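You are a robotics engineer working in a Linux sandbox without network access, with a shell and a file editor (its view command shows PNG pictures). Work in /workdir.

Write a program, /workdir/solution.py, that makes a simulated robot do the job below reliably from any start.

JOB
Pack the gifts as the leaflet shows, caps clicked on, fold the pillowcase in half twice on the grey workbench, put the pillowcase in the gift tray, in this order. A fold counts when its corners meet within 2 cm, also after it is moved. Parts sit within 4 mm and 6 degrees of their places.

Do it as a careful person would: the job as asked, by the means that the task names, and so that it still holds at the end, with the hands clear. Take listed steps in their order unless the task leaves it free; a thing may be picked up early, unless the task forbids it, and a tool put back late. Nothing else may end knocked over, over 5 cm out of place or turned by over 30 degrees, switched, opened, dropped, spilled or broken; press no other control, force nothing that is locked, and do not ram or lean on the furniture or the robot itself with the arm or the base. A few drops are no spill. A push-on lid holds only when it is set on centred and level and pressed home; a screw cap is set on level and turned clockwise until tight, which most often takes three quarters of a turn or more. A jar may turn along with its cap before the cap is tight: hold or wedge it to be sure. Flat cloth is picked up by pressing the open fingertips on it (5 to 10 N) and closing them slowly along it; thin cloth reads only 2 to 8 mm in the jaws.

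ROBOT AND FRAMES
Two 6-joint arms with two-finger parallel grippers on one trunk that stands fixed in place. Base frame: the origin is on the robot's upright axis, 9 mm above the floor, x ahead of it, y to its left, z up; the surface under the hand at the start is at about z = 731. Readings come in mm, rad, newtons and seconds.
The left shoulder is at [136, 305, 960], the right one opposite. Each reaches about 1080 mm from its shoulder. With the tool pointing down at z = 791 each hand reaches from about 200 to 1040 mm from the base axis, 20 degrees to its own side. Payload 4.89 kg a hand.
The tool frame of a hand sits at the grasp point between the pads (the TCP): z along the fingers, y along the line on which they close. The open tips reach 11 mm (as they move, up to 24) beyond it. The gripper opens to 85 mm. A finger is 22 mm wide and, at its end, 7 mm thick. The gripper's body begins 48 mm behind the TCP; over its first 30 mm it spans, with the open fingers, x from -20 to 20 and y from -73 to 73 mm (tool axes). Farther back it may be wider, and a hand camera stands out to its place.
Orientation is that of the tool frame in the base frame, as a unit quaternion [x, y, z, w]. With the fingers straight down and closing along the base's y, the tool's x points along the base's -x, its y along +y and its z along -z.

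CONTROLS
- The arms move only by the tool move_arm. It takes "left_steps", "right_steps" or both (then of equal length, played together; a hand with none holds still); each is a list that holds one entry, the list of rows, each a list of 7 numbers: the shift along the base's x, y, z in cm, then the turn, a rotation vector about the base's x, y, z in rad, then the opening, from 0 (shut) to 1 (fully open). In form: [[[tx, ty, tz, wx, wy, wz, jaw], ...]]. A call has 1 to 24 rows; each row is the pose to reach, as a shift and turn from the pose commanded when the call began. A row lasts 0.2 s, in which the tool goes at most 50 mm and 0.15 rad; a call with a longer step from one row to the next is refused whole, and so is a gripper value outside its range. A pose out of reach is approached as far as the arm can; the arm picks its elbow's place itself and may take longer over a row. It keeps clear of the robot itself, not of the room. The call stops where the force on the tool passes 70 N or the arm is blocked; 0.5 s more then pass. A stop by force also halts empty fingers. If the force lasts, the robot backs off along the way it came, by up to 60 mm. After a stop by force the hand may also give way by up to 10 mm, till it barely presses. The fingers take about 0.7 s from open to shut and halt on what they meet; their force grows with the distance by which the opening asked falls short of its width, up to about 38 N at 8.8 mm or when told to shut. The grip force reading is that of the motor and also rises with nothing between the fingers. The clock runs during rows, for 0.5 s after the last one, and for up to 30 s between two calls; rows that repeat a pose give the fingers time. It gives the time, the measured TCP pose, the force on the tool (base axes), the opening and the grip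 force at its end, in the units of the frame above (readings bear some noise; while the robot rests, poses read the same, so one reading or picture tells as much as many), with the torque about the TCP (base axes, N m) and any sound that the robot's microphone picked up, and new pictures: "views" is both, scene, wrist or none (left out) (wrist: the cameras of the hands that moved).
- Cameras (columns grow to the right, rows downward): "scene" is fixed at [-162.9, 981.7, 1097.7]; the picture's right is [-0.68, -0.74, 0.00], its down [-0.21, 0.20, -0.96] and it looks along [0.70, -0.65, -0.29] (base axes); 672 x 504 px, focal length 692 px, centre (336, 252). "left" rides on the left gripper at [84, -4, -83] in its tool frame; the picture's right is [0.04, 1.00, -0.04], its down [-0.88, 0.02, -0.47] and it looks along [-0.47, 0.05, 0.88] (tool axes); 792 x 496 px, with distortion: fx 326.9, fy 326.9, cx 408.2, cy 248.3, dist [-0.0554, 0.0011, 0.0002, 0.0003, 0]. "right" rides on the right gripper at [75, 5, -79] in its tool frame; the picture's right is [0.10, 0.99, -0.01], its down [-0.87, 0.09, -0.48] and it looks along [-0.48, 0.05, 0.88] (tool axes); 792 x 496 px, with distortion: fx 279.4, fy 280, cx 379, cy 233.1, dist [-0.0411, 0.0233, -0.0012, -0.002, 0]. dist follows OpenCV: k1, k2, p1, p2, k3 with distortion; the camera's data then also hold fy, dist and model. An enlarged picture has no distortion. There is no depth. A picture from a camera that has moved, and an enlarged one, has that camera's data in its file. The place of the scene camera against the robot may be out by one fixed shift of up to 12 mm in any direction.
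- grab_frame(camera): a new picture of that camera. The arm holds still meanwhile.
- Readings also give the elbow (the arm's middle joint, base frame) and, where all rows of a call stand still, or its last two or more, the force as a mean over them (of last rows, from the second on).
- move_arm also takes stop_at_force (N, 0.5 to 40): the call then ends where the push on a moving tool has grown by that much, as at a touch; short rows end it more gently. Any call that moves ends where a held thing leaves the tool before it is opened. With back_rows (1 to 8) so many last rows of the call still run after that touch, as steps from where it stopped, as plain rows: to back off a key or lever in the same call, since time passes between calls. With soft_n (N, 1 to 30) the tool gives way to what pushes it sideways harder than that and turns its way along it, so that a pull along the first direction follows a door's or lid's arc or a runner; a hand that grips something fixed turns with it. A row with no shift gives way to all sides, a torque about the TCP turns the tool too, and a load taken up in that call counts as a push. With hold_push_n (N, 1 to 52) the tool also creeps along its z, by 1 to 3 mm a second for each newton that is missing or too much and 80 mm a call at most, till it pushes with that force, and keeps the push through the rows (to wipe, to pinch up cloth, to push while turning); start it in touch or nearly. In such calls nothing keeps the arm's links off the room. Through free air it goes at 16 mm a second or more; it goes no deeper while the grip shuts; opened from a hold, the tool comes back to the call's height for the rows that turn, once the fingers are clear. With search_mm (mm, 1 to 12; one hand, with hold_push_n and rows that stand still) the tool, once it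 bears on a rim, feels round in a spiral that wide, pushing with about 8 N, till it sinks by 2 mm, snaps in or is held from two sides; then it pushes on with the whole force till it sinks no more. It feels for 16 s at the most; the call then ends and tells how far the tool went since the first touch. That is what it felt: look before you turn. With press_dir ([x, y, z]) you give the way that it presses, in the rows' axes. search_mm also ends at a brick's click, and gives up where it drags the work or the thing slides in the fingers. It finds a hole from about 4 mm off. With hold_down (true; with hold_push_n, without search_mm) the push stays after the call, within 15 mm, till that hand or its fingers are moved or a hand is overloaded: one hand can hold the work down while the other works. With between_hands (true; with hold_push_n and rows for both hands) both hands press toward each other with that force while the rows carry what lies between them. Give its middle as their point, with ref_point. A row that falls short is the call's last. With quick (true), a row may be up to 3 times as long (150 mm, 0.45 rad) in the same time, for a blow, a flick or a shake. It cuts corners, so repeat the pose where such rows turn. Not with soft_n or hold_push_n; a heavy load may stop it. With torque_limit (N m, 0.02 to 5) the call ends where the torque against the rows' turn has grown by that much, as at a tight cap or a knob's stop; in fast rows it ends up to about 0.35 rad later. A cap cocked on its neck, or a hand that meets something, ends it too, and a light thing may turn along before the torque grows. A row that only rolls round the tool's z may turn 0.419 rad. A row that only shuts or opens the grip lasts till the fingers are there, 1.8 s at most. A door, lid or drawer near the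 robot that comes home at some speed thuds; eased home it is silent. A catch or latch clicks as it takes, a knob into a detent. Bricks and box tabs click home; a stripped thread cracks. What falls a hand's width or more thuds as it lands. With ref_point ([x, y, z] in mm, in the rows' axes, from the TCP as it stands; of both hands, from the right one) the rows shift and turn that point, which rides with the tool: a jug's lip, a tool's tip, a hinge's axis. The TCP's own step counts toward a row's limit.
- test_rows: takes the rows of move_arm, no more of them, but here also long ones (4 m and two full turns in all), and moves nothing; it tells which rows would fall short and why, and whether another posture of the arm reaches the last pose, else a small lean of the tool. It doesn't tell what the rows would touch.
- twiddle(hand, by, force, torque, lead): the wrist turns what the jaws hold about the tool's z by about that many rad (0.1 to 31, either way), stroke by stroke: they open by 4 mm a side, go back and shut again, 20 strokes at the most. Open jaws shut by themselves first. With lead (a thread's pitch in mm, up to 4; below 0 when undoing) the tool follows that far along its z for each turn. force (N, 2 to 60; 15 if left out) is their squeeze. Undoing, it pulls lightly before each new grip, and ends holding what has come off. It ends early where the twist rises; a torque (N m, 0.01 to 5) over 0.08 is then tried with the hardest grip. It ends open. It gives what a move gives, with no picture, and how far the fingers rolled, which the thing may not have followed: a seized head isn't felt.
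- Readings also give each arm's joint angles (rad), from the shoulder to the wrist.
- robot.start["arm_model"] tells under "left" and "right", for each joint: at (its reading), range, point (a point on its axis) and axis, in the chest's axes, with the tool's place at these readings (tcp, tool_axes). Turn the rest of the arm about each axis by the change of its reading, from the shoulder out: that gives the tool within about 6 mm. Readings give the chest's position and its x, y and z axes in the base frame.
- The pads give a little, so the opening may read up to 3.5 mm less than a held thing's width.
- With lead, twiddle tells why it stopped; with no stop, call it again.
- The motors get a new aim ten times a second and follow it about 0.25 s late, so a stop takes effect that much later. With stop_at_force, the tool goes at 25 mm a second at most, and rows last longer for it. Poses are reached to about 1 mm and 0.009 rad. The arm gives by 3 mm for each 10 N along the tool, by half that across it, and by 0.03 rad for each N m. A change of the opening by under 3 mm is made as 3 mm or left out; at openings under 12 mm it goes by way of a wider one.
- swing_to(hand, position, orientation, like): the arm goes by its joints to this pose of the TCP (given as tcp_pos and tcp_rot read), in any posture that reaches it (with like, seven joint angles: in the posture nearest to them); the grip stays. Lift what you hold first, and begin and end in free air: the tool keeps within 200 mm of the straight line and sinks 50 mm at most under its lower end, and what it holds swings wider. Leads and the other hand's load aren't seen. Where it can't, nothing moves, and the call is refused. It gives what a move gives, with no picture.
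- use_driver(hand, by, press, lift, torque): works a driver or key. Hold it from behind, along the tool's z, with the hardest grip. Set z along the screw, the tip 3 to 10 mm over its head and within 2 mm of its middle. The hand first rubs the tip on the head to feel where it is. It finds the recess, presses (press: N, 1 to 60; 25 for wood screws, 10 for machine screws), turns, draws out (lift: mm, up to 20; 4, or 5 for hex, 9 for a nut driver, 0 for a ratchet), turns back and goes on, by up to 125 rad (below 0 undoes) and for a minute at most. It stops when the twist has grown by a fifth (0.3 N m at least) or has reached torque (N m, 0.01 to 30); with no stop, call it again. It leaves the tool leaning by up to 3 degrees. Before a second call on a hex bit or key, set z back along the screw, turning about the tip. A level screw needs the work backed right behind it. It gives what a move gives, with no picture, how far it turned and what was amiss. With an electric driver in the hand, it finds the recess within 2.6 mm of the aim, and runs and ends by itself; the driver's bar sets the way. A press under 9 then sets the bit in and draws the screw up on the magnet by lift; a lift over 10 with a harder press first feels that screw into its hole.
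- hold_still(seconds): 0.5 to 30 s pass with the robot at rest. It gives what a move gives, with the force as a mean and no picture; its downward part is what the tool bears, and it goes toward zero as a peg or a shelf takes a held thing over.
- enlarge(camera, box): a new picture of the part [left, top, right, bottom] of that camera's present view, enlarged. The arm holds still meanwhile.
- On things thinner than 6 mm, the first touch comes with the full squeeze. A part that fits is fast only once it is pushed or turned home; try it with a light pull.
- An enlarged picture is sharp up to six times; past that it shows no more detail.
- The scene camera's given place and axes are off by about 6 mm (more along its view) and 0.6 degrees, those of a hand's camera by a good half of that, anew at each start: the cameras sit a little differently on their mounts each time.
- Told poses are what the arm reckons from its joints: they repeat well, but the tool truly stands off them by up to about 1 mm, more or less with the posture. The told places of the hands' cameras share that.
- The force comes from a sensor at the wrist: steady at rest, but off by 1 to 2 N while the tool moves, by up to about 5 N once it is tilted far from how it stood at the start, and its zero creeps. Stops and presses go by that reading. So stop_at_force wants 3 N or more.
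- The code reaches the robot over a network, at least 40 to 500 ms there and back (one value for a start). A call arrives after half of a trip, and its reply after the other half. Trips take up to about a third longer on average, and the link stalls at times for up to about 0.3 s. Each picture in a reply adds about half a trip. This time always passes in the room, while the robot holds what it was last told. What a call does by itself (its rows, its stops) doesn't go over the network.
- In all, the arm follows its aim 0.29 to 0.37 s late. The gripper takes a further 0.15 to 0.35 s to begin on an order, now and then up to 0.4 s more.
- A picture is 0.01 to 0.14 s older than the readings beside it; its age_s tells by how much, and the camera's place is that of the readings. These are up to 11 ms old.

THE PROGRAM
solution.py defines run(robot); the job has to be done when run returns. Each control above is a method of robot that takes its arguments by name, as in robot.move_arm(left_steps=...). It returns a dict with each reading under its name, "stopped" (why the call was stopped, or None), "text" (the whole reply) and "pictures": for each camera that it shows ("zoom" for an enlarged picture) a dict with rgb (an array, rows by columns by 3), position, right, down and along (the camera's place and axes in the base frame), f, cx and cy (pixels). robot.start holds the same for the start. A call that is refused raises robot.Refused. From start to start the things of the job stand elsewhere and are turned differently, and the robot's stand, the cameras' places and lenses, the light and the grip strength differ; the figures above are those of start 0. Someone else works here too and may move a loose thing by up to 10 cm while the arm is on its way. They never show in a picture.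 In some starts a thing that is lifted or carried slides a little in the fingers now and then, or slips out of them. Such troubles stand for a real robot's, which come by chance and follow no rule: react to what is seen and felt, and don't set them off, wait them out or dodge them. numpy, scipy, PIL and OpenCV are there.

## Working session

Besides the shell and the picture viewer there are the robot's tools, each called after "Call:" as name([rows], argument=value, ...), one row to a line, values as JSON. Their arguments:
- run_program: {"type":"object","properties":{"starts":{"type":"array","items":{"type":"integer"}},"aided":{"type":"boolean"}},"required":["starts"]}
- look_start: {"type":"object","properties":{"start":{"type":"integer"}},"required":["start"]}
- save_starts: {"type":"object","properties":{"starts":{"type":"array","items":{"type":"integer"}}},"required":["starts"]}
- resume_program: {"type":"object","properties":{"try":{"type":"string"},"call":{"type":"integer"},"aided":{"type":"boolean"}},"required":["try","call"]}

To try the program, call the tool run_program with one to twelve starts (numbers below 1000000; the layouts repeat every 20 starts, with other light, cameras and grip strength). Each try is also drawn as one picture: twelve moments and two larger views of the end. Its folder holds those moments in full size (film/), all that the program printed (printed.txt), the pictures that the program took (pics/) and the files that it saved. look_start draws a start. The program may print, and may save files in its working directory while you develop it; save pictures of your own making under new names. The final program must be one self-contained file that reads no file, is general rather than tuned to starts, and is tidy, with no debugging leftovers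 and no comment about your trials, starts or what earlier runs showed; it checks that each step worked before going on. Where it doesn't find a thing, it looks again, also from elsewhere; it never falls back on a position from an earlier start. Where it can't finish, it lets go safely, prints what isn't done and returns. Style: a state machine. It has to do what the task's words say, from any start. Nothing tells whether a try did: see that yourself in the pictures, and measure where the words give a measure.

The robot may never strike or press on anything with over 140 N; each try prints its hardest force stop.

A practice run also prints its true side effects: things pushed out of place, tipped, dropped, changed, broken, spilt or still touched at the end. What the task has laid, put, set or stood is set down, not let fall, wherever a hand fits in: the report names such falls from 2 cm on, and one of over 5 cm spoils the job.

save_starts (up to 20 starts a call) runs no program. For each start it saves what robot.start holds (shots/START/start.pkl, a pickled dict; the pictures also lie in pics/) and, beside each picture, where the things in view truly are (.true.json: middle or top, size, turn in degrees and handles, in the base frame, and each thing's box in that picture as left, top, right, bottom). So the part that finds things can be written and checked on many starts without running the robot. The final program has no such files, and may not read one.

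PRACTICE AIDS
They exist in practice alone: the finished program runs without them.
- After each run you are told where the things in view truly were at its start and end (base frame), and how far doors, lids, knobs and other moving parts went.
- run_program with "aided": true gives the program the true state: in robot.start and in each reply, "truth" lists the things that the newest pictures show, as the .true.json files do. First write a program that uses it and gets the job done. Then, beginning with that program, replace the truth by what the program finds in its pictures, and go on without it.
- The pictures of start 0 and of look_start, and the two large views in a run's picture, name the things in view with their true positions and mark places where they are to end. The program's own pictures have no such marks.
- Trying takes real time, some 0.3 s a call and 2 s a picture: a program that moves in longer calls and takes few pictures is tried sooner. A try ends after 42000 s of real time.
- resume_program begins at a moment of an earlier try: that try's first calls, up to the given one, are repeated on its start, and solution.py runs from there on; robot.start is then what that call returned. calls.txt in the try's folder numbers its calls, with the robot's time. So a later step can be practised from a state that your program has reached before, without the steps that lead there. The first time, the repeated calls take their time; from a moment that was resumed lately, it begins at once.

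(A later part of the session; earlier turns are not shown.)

```bash
cd /workdir; cat src/b_view.py src/c_sheet.py
```

```text
# ---------------------------------------------------------------- pictures

PLAIN_FOCAL = 400.0             # a picture with a longer focal length (in pixels) is an enlarged one


class Chart:
    """A level grid of points: its columns run along `angle`, its rows to the left of that."""

    def __init__(self, centre, angle, size, cell):
        self.centre, self.angle, self.size, self.cell = np.array(centre, float), angle, size, cell
        self.axes = np.array([heading(angle), heading(angle + np.pi / 2)])
        self.shape = (int(size[1] / cell), int(size[0] / cell))
        self.middle = (np.array(self.shape[::-1]) - 1) / 2

    def raised(self, by):
        return Chart(self.centre + UP * by, self.angle, self.size, self.cell)

    def place(self, cells):
        return self.centre + (np.asarray(cells) - self.middle) * self.cell @ self.axes

    def cells(self, points):
        return (np.asarray(points) - self.centre) @ self.axes.T / self.cell + self.middle

    def points(self):
        return self.place(np.stack(np.meshgrid(np.arange(self.shape[1]), np.arange(self.shape[0])), -1))


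def gripper_boxes(opening):
    """Boxes round the fingers and the gripper's body, as corners in the tool frame."""
    inner, tip = opening / 2, tip_reach(opening)
    boxes = [list(itertools.product((-38, 38), (-45, 45), (-100, -72)))]
    for side in (-1, 1):
        boxes.append(list(itertools.product((-14, 14), (side * (inner - 3), side * (inner + 12)), (tip - 42, tip + 3))))
        boxes.append(list(itertools.product((-17, 17), (side * (inner - 1), side * (inner + 30)), (tip - 38,)))
                     + list(itertools.product((-22, 22), (side * 5, side * (inner + 36)), (-78,))))
    return np.array(boxes, float)


class Camera:
    """What is learnt about a hand's camera: the error (turn, shift) of its told place, and its colour cast."""

    def __init__(self):
        self.mount = np.zeros(6)
        self.cast = np.zeros(3, np.float32)


class View:
    """A picture of a hand's camera."""

    def __init__(self, picture, hand_pose, camera):
        self.rgb = np.ascontiguousarray(picture["rgb"])
        self.smooth = cv2.GaussianBlur(self.rgb.astype(np.float32), (0, 0), 0.8)
        self.picture, self.hand_pose, self.camera = picture, hand_pose, camera
        self.last_layer = (None, None)
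        self.told_axes = Rotation.from_matrix([picture["right"], picture["down"], picture["along"]]).as_matrix()
        self.told_position = np.array(picture["position"], float)
        self.focal = np.array([picture["f"], picture.get("fy") or picture["f"]])
        self.centre = np.array([picture["cx"], picture["cy"]])
        self.distortion = np.zeros(5) if picture.get("dist") is None else np.array(picture["dist"], float)
        self.free = np.full(self.rgb.shape[:2], 255, np.uint8)
        for box in gripper_boxes(hand_pose.jaw):
            self.cover(self.free, hand_pose.pos + hand_pose.rot.apply(box))

    @property
    def axes(self):
        return cv2.Rodrigues(self.camera.mount[:3])[0] @ self.told_axes

    @property
    def position(self):
        return self.told_position + self.camera.mount[3:] @ self.told_axes

    @cached_property
    def reduced(self):
        share = PLAIN_FOCAL / self.focal[0]
        (f, fy), (cx, cy) = self.focal * share, (self.centre + 0.5) * share - 0.5
        rgb = cv2.resize(self.rgb, None, fx=share, fy=share, interpolation=cv2.INTER_AREA)
        return View({**self.picture, "rgb": rgb, "f": f, "fy": fy, "cx": cx, "cy": cy}, self.hand_pose, self.camera)

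    @property
    def coarse(self):
        """The same view with no more detail than a plain picture has."""
        return self.reduced if self.focal[0] > PLAIN_FOCAL else self

    def layer(self, colour):
        """A colour measure of the logarithms of red, green and blue, balanced so that the workbench is grey."""
        if self.last_layer[0] is not colour:
            self.last_layer = colour, colour(*cv2.split(np.log(self.smooth + 12) - self.camera.cast))
        return self.last_layer[1]

    @cached_property
    def edge_field(self):
        """For each pixel the doubled angle of its edge's normal, as a vector that is long where the edge is clear."""
        x, y = (cv2.Sobel(self.smooth, cv2.CV_32F, k, 1 - k, scale=1 / 8) for k in (1, 0))
        xx, yy, xy = (x * x).sum(-1), (y * y).sum(-1), (x * y).sum(-1)
        return cv2.GaussianBlur(np.stack([xx - yy, 2 * xy], -1) / (xx + yy + 25)[..., None], (0, 0), 0.8)

    def project(self, points):
        local = (np.asarray(points) - self.position) @ self.axes.T
        flat = local[..., :2] / np.maximum(local[..., 2:], 1.0)
        x, y = flat[..., 0], flat[..., 1]
        k1, k2, p1, p2, k3 = self.distortion
        square = np.minimum(x * x + y * y, 4.0)
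        radial = 1 + square * (k1 + square * (k2 + square * k3))
        bent = np.stack([x * radial + 2 * p1 * x * y + p2 * (square + 2 * x * x),
                         y * radial + 2 * p2 * x * y + p1 * (square + 2 * y * y)], -1)
        return np.clip(bent * self.focal + self.centre, -2e4, 2e4)

    def local_rays(self, pixels):
        bent = (np.asarray(pixels, float).reshape(-1, 1, 2) - self.centre) / self.focal
        flat = cv2.undistortPointsIter(bent, np.eye(3), self.distortion, None, None, (cv2.TERM_CRITERIA_COUNT, 20, 0))
        rays = np.c_[flat[:, 0], np.ones(len(flat))]
        return rays / np.linalg.norm(rays, axis=1, keepdims=True)

    def on_level(self, pixels, height):
        """Where the rays through these pixels meet a level plane."""
        rays = self.local_rays(pixels) @ self.axes
        return self.position + rays * (height - self.position[2]) / np.minimum(rays[:, 2:], -1e-3)

    def cover(self, mask, points):
        """Blanks what the convex body with these corners hides."""
        cv2.fillConvexPoly(mask, cv2.convexHull(np.round(self.project(points)).astype(np.int32)), 0)

    def sample(self, points, layer=None):
        """The colours (or the values of another layer) at these points, and whether each is in plain view."""
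        pixels = self.project(points)
        return lookup(self.rgb if layer is None else layer, pixels), lookup(self.free, pixels) == 255


class Eyes:
    """Takes pictures with the hands' cameras."""

    def __init__(self, rig):
        self.rig = rig
        self.cameras = {hand: Camera() for hand in HANDS}
        self.first = {hand: (self.view(hand, rig.robot.start["pictures"][hand]), rig.measured(hand)) for hand in HANDS}

    def view(self, hand, picture):
        return View(picture, self.rig.measured(hand), self.cameras[hand])

    def look(self, hand):
        return self.view(hand, self.rig.robot.grab_frame(camera=hand)["pictures"][hand])

    def closeup(self, hand, point, radius):
        """An enlarged picture of what lies within `radius` of a point."""
        (view, then), now = self.first[hand], self.rig.measured(hand)
        point = then.pos + (then.rot * now.rot.inv()).apply(point - now.pos)
        size = np.array(view.free.shape[::-1]) - 1
        half = np.clip(radius * view.focal[0] / max((point - view.position) @ view.axes[2], 1.0), 40, size[1] / 2) * size / size[1]
        centre = np.clip(view.project(point), half, size - half)
        box = np.r_[centre - half, centre + half].round().astype(int).tolist()
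        return self.view(hand, self.rig.robot.enlarge(camera=hand, box=box)["pictures"]["zoom"])


def viewpoint(point, yaw, pitch, distance):
    """The pose from which a hand's camera sees a point just clear of the fingers."""
    rot = pointing_down(yaw, pitch)
    return Step(point - rot.apply(np.array([80.0, 0.0, -80.0]) + unit([-0.35, 0.0, 1.0]) * distance), rot, FULL_OPEN)


def lookup(image, pixels):
    """Bilinear samples of an image; zero outside it."""
    flat = np.asarray(pixels, np.float32).reshape(-1, 2)
    padded = np.resize(flat, (len(flat) // 1024 + 1, 1024, 2))
    values = cv2.remap(image, padded, None, cv2.INTER_LINEAR)
    return values.reshape(-1, *image.shape[2:])[:len(flat)].reshape(*pixels.shape[:-1], *image.shape[2:])


def crossing(origin_a, rays_a, origin_b, rays_b):
    """For pairs of rays: the points where they pass each other, and the angles by which they miss."""
    normal = np.cross(rays_a, rays_b)
    size = np.maximum((normal ** 2).sum(-1, keepdims=True), 1e-12)
    base = origin_b - origin_a
    far_a = (np.cross(base, rays_b) * normal).sum(-1, keepdims=True) / size
    far_b = (np.cross(base, rays_a) * normal).sum(-1, keepdims=True) / size
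    miss = (base * normal).sum(-1, keepdims=True) / np.sqrt(size) / np.maximum(np.hypot(far_a, far_b), 1.0)
    return (origin_a + rays_a * far_a + origin_b + rays_b * far_b) / 2, miss[..., 0]


def landmarks(view, chart, strips=4):
    """Rays and descriptors of distinct spots, found in the picture as laid flat on the chart, strip by strip."""
    grey_levels = cv2.cvtColor(view.rgb, cv2.COLOR_RGB2GRAY)
    length, width = chart.size[0], chart.size[1] / strips
    places, looks = [], []
    for offset in (np.arange(strips) - (strips - 1) / 2) * width:
        strip = Chart(chart.centre + chart.axes[1] * offset, chart.angle, (length, width + 30), 1.3)
        flat, seen = view.sample(strip.points(), grey_levels)
        spots, descriptors = cv2.SIFT_create(500, contrastThreshold=0.015).detectAndCompute(
            cv2.createCLAHE(2.0, (6, 3)).apply(flat), cv2.erode(seen.astype(np.uint8), np.ones((23, 23)), borderValue=0))
        places += [strip.place(spot.pt) for spot in spots]
        looks += list(descriptors) if spots else []
    return (view.local_rays(view.project(places)), np.array(looks)) if len(places) > 1 else (None, None)


def calibrate(views, cameras, chart):
    """Corrects the cameras' mounts till the rays to common landmarks meet."""
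    marks = [landmarks(view, chart) for view in views]
    pairs = []
    for (a, (rays_a, looks_a)), (b, (rays_b, looks_b)) in itertools.combinations(zip(views, marks), 2):
        if looks_a is None or looks_b is None or np.linalg.norm(a.position - b.position) < 60:
            continue
        found = np.array([(best.queryIdx, best.trainIdx) for best, second in cv2.BFMatcher().knnMatch(looks_a, looks_b, 2)
                          if best.distance < 0.75 * second.distance], int).reshape(-1, 2)
        rays_a, rays_b = rays_a[found[:, 0]], rays_b[found[:, 1]]
        points, miss = crossing(a.position, rays_a @ a.axes, b.position, rays_b @ b.axes)
        good = (abs(miss) < 0.03) & (points[:, 2] > -60) & (points[:, 2] < chart.centre[2] + 200)
        pairs.append((a, rays_a[good], b, rays_b[good]))

    def misfit(values):
        for camera, change in zip(cameras, values.reshape(-1, 6)):
            camera.mount = change * np.repeat([0.005, 3.0], 3)
        misses = [crossing(a.position, rays_a @ a.axes, b.position, rays_b @ b.axes)[1] for a, rays_a, b, rays_b in pairs]
        return np.concatenate([miss / 0.001 for miss in misses] + [values])

    values = np.zeros(6 * len(cameras))
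    for tolerance in (5.0, 1.0):
        values = least_squares(misfit, values, loss="cauchy", f_scale=tolerance, max_nfev=30).x
    misfit(values)


def balance(views, camera, chart):
    """Takes the commonest colour on the chart for the grey of the workbench."""
    colours = []
    for view in views:
        colour, seen = view.sample(chart.points(), view.smooth)
        colours.append(colour[seen & (colour.max(-1) < 235) & (colour.min(-1) > 50)])
    tints = np.log(np.concatenate(colours) + 12)
    tints -= tints[:, 1:2]
    cast = np.zeros(3)
    for width in (0.2, 0.12, 0.07, 0.05, 0.05):
        cast = np.average(tints, 0, np.exp(-((tints - cast) ** 2).sum(1) / width ** 2) + 1e-9)
    camera.cast = cast.astype(np.float32)


def edge_normals(view, points, tangents):
    """Where edge points lie in the picture, the normals there, and the pixels per mm."""
    pixels = view.project(points)
    along = view.project(points + tangents * 0.5) - pixels
    normals = along[..., ::-1] * (1, -1) / np.maximum(np.linalg.norm(along, axis=-1, keepdims=True), 1e-9)
    return pixels, normals, view.focal[0] / np.maximum((points - view.position) @ view.axes[2], 1.0)


def nearest_edges(view, points, tangents, reach, colour=None):
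    """Searches across predicted edges; gives the pixels found, their normals, pixels per mm, and their clarity (0 to 1).

    With `colour`, only edges count that have more of it to the left of their tangent.
    """
    pixels, normals, zoom = edge_normals(view, points, tangents)
    span = max(reach * np.median(zoom), 2.0)
    offsets = np.arange(-np.ceil(span) - 1.5, np.ceil(span) + 2, 0.5)
    lines = pixels[:, None] + offsets[:, None] * normals[:, None]
    beside = normals[:, None, ::-1] * (1, -1)
    values = np.mean([lookup(view.layer(colour) if colour else view.smooth, lines + beside * side) for side in (-1, 0, 1)], axis=0)
    slope = (values[:, 4:] - values[:, :-4]) / 2
    slope = np.maximum(slope * 200, 0) if colour else np.linalg.norm(slope, axis=-1)
    left, here, right = slope[:, :-2], slope[:, 1:-1], slope[:, 2:]
    offsets = offsets[3:-3]
    merit = np.sqrt(here) * ((here >= left) & (here >= right)) * np.exp(-(offsets / span) ** 2)
    best = np.arange(len(points)), merit.argmax(1)
    shift = offsets[best[1]] + 0.25 * (left - right)[best] / np.minimum((left - 2 * here + right)[best], -1e-6)
    clarity = np.clip(here[best] / 4 - 0.5, 0, 1) * (merit[best] > 0) * (lookup(view.free, lines[:, [0, -1]]).min(1) == 255)
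    return pixels + shift[:, None] * normals, normals, zoom, clarity


def fit_edges(views, outline, values, reaches, spread=np.inf, visible=None, colour=None, slack=1.2):
    """Fits a model to the edges in the pictures; gives its values and the share of its outline that lies on an edge.

    outline(values, eye) gives points and tangents, visible(values, eye, points) which of them can be seen;
    `spread` tells how far each value is expected to lie from its first guess.
    """
    guess = values = np.array(values, float)
    for reach in (*reaches, None):
        found = []
        for view in views:
            points, tangents = outline(values, view.position)
            used = view.sample(points)[1] & (visible(values, view.position, points) if visible else True)
            if used.any():
                found.append((view, used, *nearest_edges(view, points[used], tangents[used], reach or reaches[-1], colour)))
        if not found:
            return values, 0.0

        def gaps(trial):
            return np.concatenate([((view.project(outline(trial, view.position)[0][used]) - pixels) * normals).sum(-1) / zoom
                                   for view, used, pixels, normals, zoom, _ in found])

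        clarity = np.concatenate([item[-1] for item in found])
        gap = gaps(values)
        if reach is None:
            return values, float(np.sum(clarity * np.exp(-(gap / slack) ** 2)) / max(len(gap), 25 * min(len(views), 3)))
        slopes = np.stack([(gaps(values + 1e-3 * change) - gap) / 1e-3 for change in np.eye(len(values))], 1)
        stiffness = np.diag(np.ones(len(values)) / np.square(spread) + 1e-6)
        step = np.zeros(len(values))
        for tolerance in reach * np.array([1, 0.5, 0.3, 0.25]):
            weighted = slopes.T * clarity / (1 + ((gap + slopes @ step) / tolerance) ** 2)
            step = np.linalg.solve(weighted @ slopes + stiffness, stiffness @ (guess - values) - weighted @ gap)
        values = values + step


# ---------------------------------------------------------------- finding the pillowcase

CLOTH_LENGTH, CLOTH_WIDTH = 410.0, 302.0


def pink(r, g, b):
    """Strong light bleaches the cloth, so less of its tint is asked for where the picture is bright."""
    least = 0.1 - 0.085 * ramp(r, np.log(215), np.log(255))
    return ramp(np.minimum(r - g, 1.5 * (b - g) + 0.25) / least, 0.6, 1.4)


def rosy(r, g, b):
    return r - 0.7 * g


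def mauve(r, g, b):
    return 0.6 * r + 0.4 * b - 0.7 * g


class Sheet(namedtuple("Sheet", "corners folds")):
    """The pillowcase's outline on the level that it lies on, anticlockwise; the latest crease joins the first two corners."""

    SIZES = ((CLOTH_LENGTH, CLOTH_WIDTH), (CLOTH_LENGTH / 2 - 6, CLOTH_WIDTH + 6), (CLOTH_WIDTH / 2 + 3, CLOTH_LENGTH / 2 + 3))
    HEIGHTS = ((1, 1, 1, 1), (9, 2, 2, 2), (13, 5, 3, 3))

    @classmethod
    def ideal(cls, centre, angle, folds):
        """A true rectangle whose latest crease lies towards `angle`."""
        halves = np.array([heading(angle), heading(angle + np.pi / 2)]) * np.c_[list(cls.SIZES[folds])] / 2
        return cls(centre + np.array([(1, -1), (1, 1), (-1, 1), (-1, -1)]) @ halves, folds)

    @classmethod
    def behind(cls, hem, folds):
        depth, width = cls.SIZES[folds]
        return cls.ideal(hem.at(-width / 2, depth / 2), hem.angle + np.pi / 2, folds)

    @property
    def hem(self):
        """The side by which the cloth is taken next: it runs from loose corners to the latest crease."""
        return Line(self.corners[3], bearing(self.middle(3) - self.middle(1)))

    @property
    def centre(self):
        return self.corners.mean(0)

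    @property
    def angle(self):
        return bearing(self.middle(0) - self.middle(2))

    def middle(self, side):
        return (self.corners[side] + self.corners[side - 3]) / 2

    @property
    def size(self):
        return level_distance(self.middle(0), self.middle(2)), level_distance(self.middle(1), self.middle(3))

    @property
    def distortion(self):
        """How far the corners lie off those of a neat fold."""
        return np.linalg.norm(self.corners - Sheet.ideal(self.centre, self.angle, self.folds).corners, axis=1).max()

    def inside(self, points):
        inward = [unit(np.cross(UP, self.corners[side - 3] - self.corners[side])) for side in range(4)]
        return np.min([(points - corner) @ normal for corner, normal in zip(self.corners, inward)], axis=0)

    def outline(self, count=24):
        return joined(stretch(self.corners[side] + UP * height, self.corners[side - 3] + UP * height, count)
                      for side, height in enumerate(self.HEIGHTS[self.folds]))

    def tips(self, flares, length=36.0):
        """The stubs of the edges next to the corners, each of which flares out by so much."""
        stubs = []
        for side, height in enumerate(self.HEIGHTS[self.folds]):
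            start, end = self.corners[[side, side - 3]] + UP * height
            along = unit(end - start)
            first, last = np.outer(flares[2 * side:2 * side + 2], np.cross(along, UP))
            stubs += [stretch(start + along * 2, start + along * length + first, 10), stretch(end - along * length + last, end - along * 2, 10)]
        return joined(stubs)

    def shifted(self, shifts):
        return self._replace(corners=self.corners + np.c_[np.reshape(shifts, (4, 2)), np.zeros(4)])


def spot_sheet(views, chart, folds, turns):
    """The place on the chart that looks most like the pillowcase with so many folds, turned by one of these angles."""
    pinkness = mosaic(views, chart, pink)
    around = Chart((0, 0, 0), chart.angle, (np.hypot(*Sheet.SIZES[folds]) + 70,) * 2, chart.cell).points()
    best = (-np.inf, None)
    for angle in chart.angle + np.array(turns):
        inside = Sheet.ideal(np.zeros(3), angle, folds).inside(around)
        cloth, rim = (inside > 0) * (0.2 + (inside < 25)), (inside < 0) & (inside > -20)
        match = cv2.filter2D(pinkness, -1, cloth / cloth.sum() - rim / rim.sum(), borderType=cv2.BORDER_CONSTANT)
        if match.max() > best[0]:
            best = (match.max(), Sheet.ideal(chart.place(cv2.minMaxLoc(match)[3]), angle, folds))
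    return best[1]


def fit_sheet(views, guess, hiding=()):
    """The outline fitted to the cloth's edges, and how well they bear it out."""
    def sheet(values):
        return guess.shifted(values[:8].reshape(4, 2) + values[8:])

    values, support = fit_edges(views, lambda v, eye: sheet(v).outline(), np.zeros(10), (16, 12, 8, 5, 5), [3] * 8 + [20] * 2,
                                lambda v, eye, points: in_sight(eye, points, hiding), rosy, 5.0)
    return sheet(values), support


def fit_corners(views, sheet):
    """The edges are wavy, so the corners are found best from the stubs next to them."""
    values, support = fit_edges(views, lambda v, eye: sheet.shifted(v[:8]).tips(v[8:]), np.zeros(16), (12, 9, 6, 4, 3, 2), [8] * 8 + [3] * 8,
                                colour=rosy, slack=2.0)
    return sheet.shifted(values[:8]), support


def find_sheet(views, guess, hiding=()):
    """Finds the pillowcase near a guess, and makes sure that it has the shape that its folds should give it."""
    chart = Chart(guess.centre, guess.angle, np.add(guess.size, 300), 4)
    sheet, support = fit_sheet(views, spot_sheet(views, chart, guess.folds, np.radians(np.arange(-30, 31, 3))), hiding)
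    if guess.folds < 2:
        sheet, support = fit_corners(views, sheet)
    if support < 0.4 or sheet.distortion > 25:
        raise Trouble("the pillowcase does not lie as it should")
    return sheet


def spot_corner(view, guess, within):
    """The place near a guess where two edges of the cloth meet as they should."""
    chart = Chart(guess.point, guess.angle, (2 * within + 60,) * 2, 2)
    colour, seen = view.coarse.sample(chart.points(), view.coarse.layer(mauve))
    clear = ndimage.binary_erosion(seen, iterations=3)
    side, front = (np.clip(sign * ndimage.gaussian_filter(colour, 1.2, order, truncate=2.0), 0, 0.05) * clear
                   for sign, order in ((1, (1, 0)), (-1, (0, 1))))
    stub = np.r_[np.ones(12), 0, np.full(12, -0.5)] / 12
    match = np.maximum(ndimage.correlate1d(side, stub, axis=1), 0) * np.maximum(ndimage.convolve1d(front, stub, axis=0), 0)
    return guess._replace(point=chart.place(np.add(cv2.minMaxLoc(match[15:-15, 15:-15])[3], 15)))


def find_corner(view, guess, within=30.0, length=30.0):
    """Finds a corner of the cloth. It is given as the line along the edge that begins there, facing outwards."""
    rough = spot_corner(view, guess, within)

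    def stubs(values, eye):
        corner = rough.moved(*values[:2])
        before, tip, after = corner.at(-length, values[2], 4), corner.at(up=4), corner.at(values[3], length, 4)
        return joined([stretch(before, tip, 16), stretch(tip, after, 16)])

    values, support = fit_edges([view], stubs, np.zeros(4), (8, 6, 4, 3, 3), (8, 8, 2, 2), colour=mauve, slack=2.5)
    if support < 0.35:
        raise Trouble("a corner of the pillowcase is not where it should be")
    return rough.moved(*values[:2])
```

```bash
cd /workdir; cat dev/h_base.py dev/h_job.py dev/x1.py dev/plan2.py cl.sh; cat dev/reach2.py | head -60
```

```text
# ---- dev harness
import time
np.set_printoptions(precision=1, suppress=True, linewidth=170)
def log(*a):
    open('log.txt','a').write(' '.join(str(x) for x in a)+'\n')
class Watchdog(BaseException): pass
LIMIT=3000
class Spy:
    """wraps the robot: logs every call and keeps the truth"""
    def __init__(s,robot):
        s._r=robot; s.start=robot.start; s.Refused=robot.Refused; s.truth={}; s.n=0; s.t0=time.time(); s._take(robot.start); s.sc=robot.start['pictures'].get('scene')
    def _take(s,r):
        for t in r.get('truth') or []: s.truth[t['name']+('_top' if 'top' in t else '')]=t
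    def __getattr__(s,name):
        f=getattr(s._r,name)
        def call(**kw):
            if time.time()-s.t0>LIMIT or s.n>1500: log('CL WATCHDOG'); raise Watchdog()
            r=f(**kw); s.n+=1; s.last=r; s._take(r)
            hs=[h for h in HANDS if h+'_steps' in kw or kw.get('hand')==h] or (HANDS if name=='hold_still' else [])
            if 'left_tcp_pos' in r:
                opt={k:v for k,v in kw.items() if not k.endswith('_steps')}
                extra={k:v for k,v in r.items() if not k.startswith(('left_tcp','right_tcp','left_con','right_con','left_wr','right_wr','left_op','right_op','left_gr','right_gr','left_jo','right_jo','left_el','right_el','left_mean','right_mean','left joints','right joints','chest','stopped')) and k not in('text','pictures','truth','time_s','stopped','arm_model')}
                log(f"  [{s.n}] t={r['time_s']} real={time.time()-s.t0:.0f}",opt or '',*[f"{h[0]}:{r[h+'_tcp_pos']} F{r[h+'_contact_force']} T{r[h+'_wrist_torque']} o{r[h+'_opening']} g{r[h+'_gripper_force']}" for h in hs],(r['stopped'] or '')[11:90],extra or '')
            return r
        return call
    def scene_zoom(s,p,half):
        if s.sc is None: s.sc=s.grab_frame(camera='scene')['pictures']['scene']
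        c=s.sc; d=np.array(p)-c['position']; z=d@c['along']
        u=c['cx']+c['f']*(d@c['right'])/z; v=c['cy']+c['f']*(d@c['down'])/z; k=half*c['f']/z
        return s.enlarge(camera='scene',box=[int(b) for b in (max(0,u-k),max(0,v-k*.75),min(671,u+k),min(503,v+k*.75))])
    def corners(s): return np.array(s.truth['pillowcase']['own_corners'])
    def rep(s,tag,o,angle,at=None,half=160,cam=None):
        if cam: s.grab_frame(camera=cam)
        else: s.scene_zoom(o if at is None else at,half)
        t=heading(angle); C=s.corners(); v=np.cross(UP,t); T=s.truth['pillowcase']
        D=np.linalg.norm(C[:,None]-C[None],axis=2)
        log('CL',tag,' '.join('(%d %d %d)'%(round((c-o)@t),round((c-o)@v),round(c[2]-o[2])) for c in C),'top',round(T['top_z']-o[2]),'open',T['lies_open'],'d03 %d d12 %d max %d'%(D[0,3],D[1,2],D.max()))

import pickle,traceback,os
LIMIT=7000; SKIP=False
def ticket():
    for k in range(99):
        try: os.mkdir('/tmp/ticket/%d'%k); return k
        except FileExistsError: pass
def pts(Q): return ' '.join('%d,%d'%(round(q[0]),round(q[1])) for q in Q)
class Dev(Job):
    def __init__(s,robot):
        s.spy=Spy(robot); super().__init__(s.spy); s.D=[]; s.tag='start'; s.i=ticket(); view=s.eyes.view; s.last=''
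        def keep(hand,p):
            m=s.rig.measured(hand); q=dict(p); q['jpg']=cv2.imencode('.jpg',q.pop('rgb'),[1,97,cv2.IMWRITE_JPEG_SAMPLING_FACTOR,cv2.IMWRITE_JPEG_SAMPLING_FACTOR_444])[1]
            s.D.append(dict(tag=s.tag,kind=s.kind and s.kind.name,n=s.spy.n,hand=hand,pic=q,tcp=m.pos,rot=m.rot.as_quat(),jaw=m.jaw,truth=dict(s.spy.truth),zoom=p.get('dist') is None,tray=s.tray and tuple(s.tray),
                            sheet=s.sheet and tuple(s.sheet),parts={k.name:(v.middle,v.axis) for k,v in s.parts.items() if v},held=s.held and (s.held.middle,s.held.axis)))
            return view(hand,p)
        s.eyes.view=keep
        for st in State:
            if hasattr(s,st.name.lower()): setattr(s,st.name.lower(),s.wrapped(st,getattr(s,st.name.lower())))
        def err(p):
            t=s.spy.truth.get(p.kind.name)
            if p.height<1: return 'hole'
            return '%s e%s t%.0f/%s'%(p.kind.name,p.middle-t['centre'],np.degrees(p.tilt),t['tilt']) if t else '%s at %s tilt %.0f'%(p.kind.name,p.middle,np.degrees(p.tilt))
        s.err=err
        for n in ('spot_part','confirm_part','fit_held'): s.watch(n,lambda r,n=n:log('TR  ',n[:4],(err(r[0]) if r[0] else 'none')+' sc %.2f'%r[1]))
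        s.watch('fit_tray',lambda r:(log('FT',r[0].centre,'%.2f'%r[1]),s.tag=='LAY_IN_TRAY' and log('CL t%.2f/%.0f'%(r[1],level_distance(r[0].centre,s.tray.centre)))))
        def sup(r): s.sup=r[1]; log('FS',r[0].centre,'%.2f d%.0f'%(r[1],r[0].distortion))
        s.watch('fit_sheet',sup); s.watch('fit_corners',sup); s.watch('find_sheet',s.report)
    def watch(s,name,show):
        f=globals()[name]
        def g(*a,**k):
            r=f(*a,**k); show(r); return r
        globals()[name]=g
    def gap(s):
        C=s.spy.corners(); return np.linalg.norm(C[:,None]-C[None],axis=2).max()
    def report(s,sh):
        text='s%.2f d%.0f %.0fx%.0f'%(s.sup,sh.distortion,*sh.size)
        if 'pillowcase' in s.spy.truth:
            C=s.spy.corners(); A=np.array([-heading(sh.angle),heading(sh.angle+np.pi/2)]).T
            if sh.folds==0: text='e'+pts([(sh.centre-C.mean(0))@A])
            if sh.folds==1: text=pts((C[:2]-C[:1:-1])@A)
            if sh.folds==2: text='%s G%.0f (%s)'%(pts((C[:3]-C[3])@A),s.gap(),text); log('ST',s.tag,pts((sh.corners-C[3])@A),'|',pts((C[:3]-C[3])@A),'%.1f'%np.degrees(wrap(sh.angle-s.place.angle-np.pi)))
        if sh.folds<2 or s.tag.startswith('CHECK'): log('CL',s.tag[-4:],text)
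    def wrapped(s,st,f):
        def g():
            s.tag=st.name; log('TR',st.name,s.kind and s.kind.name,'n',s.spy.n)
            try: new=f()
            except Trouble as e: log('TR TROUBLE',e); s.kind or log('CL TROUBLE',st.name,str(e)[:60]); raise
            if st is State.TAKE_PART and s.transfer: log('TR   plan %.1f'%s.transfer.score,s.transfer.hand,s.transfer.target.middle)
            if st is State.CHECK_PART: log('TR   ->',new.name,s.err(s.parts[s.kind]),len(s.clicked))
            return new
        return g
    def hang(s):
        log('CL j%.0f/%.0f'%(s.rig.opening('right'),s.rig.opening('left'))+(' %s %s'%([v[1] for v in s.fold.pinch.values()],s.fold.drape[3:]) if s.tag=='LAY_IN_TRAY' else '').replace(' [0, 0]','').replace(' (0.5, 0.35)',''))
        super().hang()
    def spot_parts(s,*a):
        if not SKIP: super().spot_parts(*a)
    def place_tray(s,tray):
        if SKIP: s.tray=tray
        else: super().place_tray(tray)
    def choose_part(s):
        if SKIP: s.packed=set(GIFTS+CAPS); log('CL x%.2f'%s.tray.scale)
        return super().choose_part()
def run(robot):
    s=Dev(robot)
    try: s.work()
    except Exception: log('TR EXC',traceback.format_exc()); log('CL EXC',traceback.format_exc()[-200:].replace('\n',' '))
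    finally:
        import resource; log('RSS',resource.getrusage(0).ru_maxrss//1024,'cpu',time.process_time())
        pickle.dump(dict(D=s.D,truth=s.spy.truth,cams={h:(c.mount,c.cast) for h,c in s.eyes.cameras.items()}),open('pack.pkl','wb'))
SKIP=True
class Dev(Dev):
    squared=0
    def check_folds(s):
        r=super().check_folds(); s.squared+=1
        return State.SQUARE_UP if s.squared<2 and (s.i%2 or s.gap()>19) else r
from reach2 import *
import time
class B: pass
for k,(x,y,a) in LAY.items():
  for sc,z in ((.93,728),(1.09,750)):
    rg,T=load(k); an=np.radians(a); c=np.array([x,y,z*1.]); A,L=heading(an),heading(an+np.pi/2); edge=Line(c-A*226+L*400,an+np.pi)
    tray=Tray(c+A*(39*sc-17)-L*368,an,sc); b=B(); bd=T.get('small gift board')
    if bd:
        Lb=Line(at_height(bd['centre'],z+8),np.radians(bd['yaw'])); b.board=np.array([Lb.at(u*bd['size'][0],v*bd['size'][1]) for u in np.linspace(-.5,.5,31) for v in np.linspace(-.5,.5,31)])
    else: b.board=np.zeros((0,3))
    parts=[Part(kd,sc,None,UP).resting(tray.point(HOLE_ROW,i*HOLE_PITCH,TRAY_FLOOR+8)) for i,kd in zip((-1,0,1),(MIST,)*3)]
    P=ClothPlanner(rig,b,tray,parts,edge); out=[]; t0=time.time(); v=lambda p:edge.offsets(p)[1]-400; M=lambda m:min(P.margins([m]))
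    try:
        h=P.halving(Sheet.ideal(c,an,0)); out.append('turn %.0f v%d %.1f %.1f m%d (%.1fs)'%(np.degrees(wrap(h.end.angle-edge.angle)),v(h.outcome.centre),h.hang_tilt,h.tilt,M(h),time.time()-t0))
        g=P.hem_grip(h.outcome.centre,1,h.outcome.hem); out.append('grip v%d %.1f m%d sl%d'%(v(g.edge.point),g.tilt,M(g),M(Slide(h.outcome.hem,g.hem,1))))
        d=P.doubling(g); out.append('te %.1f m%d'%(d.tilt,M(d))); st=Sheet.behind(d.far_end.moved(-10,0,-np.pi/2),2)
        g=P.hem_grip(st.centre,2,st.hem); out.append('grip v%d %.1f m%d sl%d'%(v(g.edge.point),g.tilt,M(g),M(Slide(st.hem,g.hem,2))))
        h=P.haul(g); out.append('haul %.2f %.1f m%d'%(h.hang_tilt,h.tilt,M(h)))
    except Trouble: out.append('FAIL')
    print('%2d'%k,'' if bd else 'nb',' | '.join(out),'%.1fs'%(time.time()-t0))
#!/bin/bash
cd /workdir; for d in runs/$1_start*; do echo "${d##*start}: $(grep -h '^CL' $d/log.txt | sed 's/^CL //' | tr '\n' '|')"; done
import pickle,json,glob,sys
src=''.join(open(f).read() for f in sorted(glob.glob('/workdir/src/[a-z]_*.py'))); exec(src)
np.set_printoptions(precision=0,suppress=True,linewidth=200)
class R: pass
def load(k):
    r=R(); r.start=pickle.load(open(f'/workdir/shots/{k}/start.pkl','rb')); T={}
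    for f in glob.glob(f'/workdir/shots/{k}/pics/*.true.json'):
        d=json.load(open(f)); d=d if isinstance(d,list) else d.get('things') or list(d.values())[0]
        for t in d: T[t['name']+('_top' if 'top' in t else '')]=t
    return Rig(r),T
LAY={0:(688,191,14),1:(638,-65,0),2:(519,-63,-7),3:(558,-12,0),4:(576,43,1),5:(643,-9,-8),6:(600,-94,-11),7:(695,-99,-9),8:(612,130,3),9:(689,-140,-14),10:(609,-26,-8),11:(686,133,13),12:(602,-167,-14),13:(614,148,14),14:(692,160,14),15:(627,47,-6),16:(607,-11,-10),17:(603,79,8),18:(545,12,1),19:(576,67,5)}
r=R(); r.start=pickle.load(open('/workdir/shots/0/start.pkl','rb')); rig=Rig(r)
if __name__=='__main__':
  for splay in (0,.25,.45):
    P=Pinch({'right':(-30,1),'left':(-155,-1)},splay); print('splay',splay)
    rows={}
    for k,(x,y,a) in LAY.items():
        a=np.radians(a); c=np.array([x,y,735.]); A,L=heading(a),heading(a+np.pi/2); N=a+np.pi
        tr=c-A*17-L*368
        def m(fr):
            p=P.poses(*fr); return [rig.spare_reach(h,p[h]) for h in p]+[min(rig.arm_gap(p),99)]
        for tl in (.3,.5):
            rows.setdefault(f'end{tl}',[]).append(min(m((tr-L*97-A*55+UP*18,N,0,tl))))
            rows.setdefault(f'beg{tl}',[]).append(min(m((tr-L*97+A*35+UP*180,N,0,tl))))
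        for tl in (.5,.7):
            b=max((min(m((c-A*240+L*(d-97)-UP*10,N,0,tl))),d) for d in range(-100,121,20))
            rows.setdefault(f'edge{tl}',[]).append(b[0]); rows.setdefault(f'  d{tl}',[]).append(b[1])
    for n,v in rows.items(): print('%-8s'%n,' '.join('%4d'%q for q in v))
```

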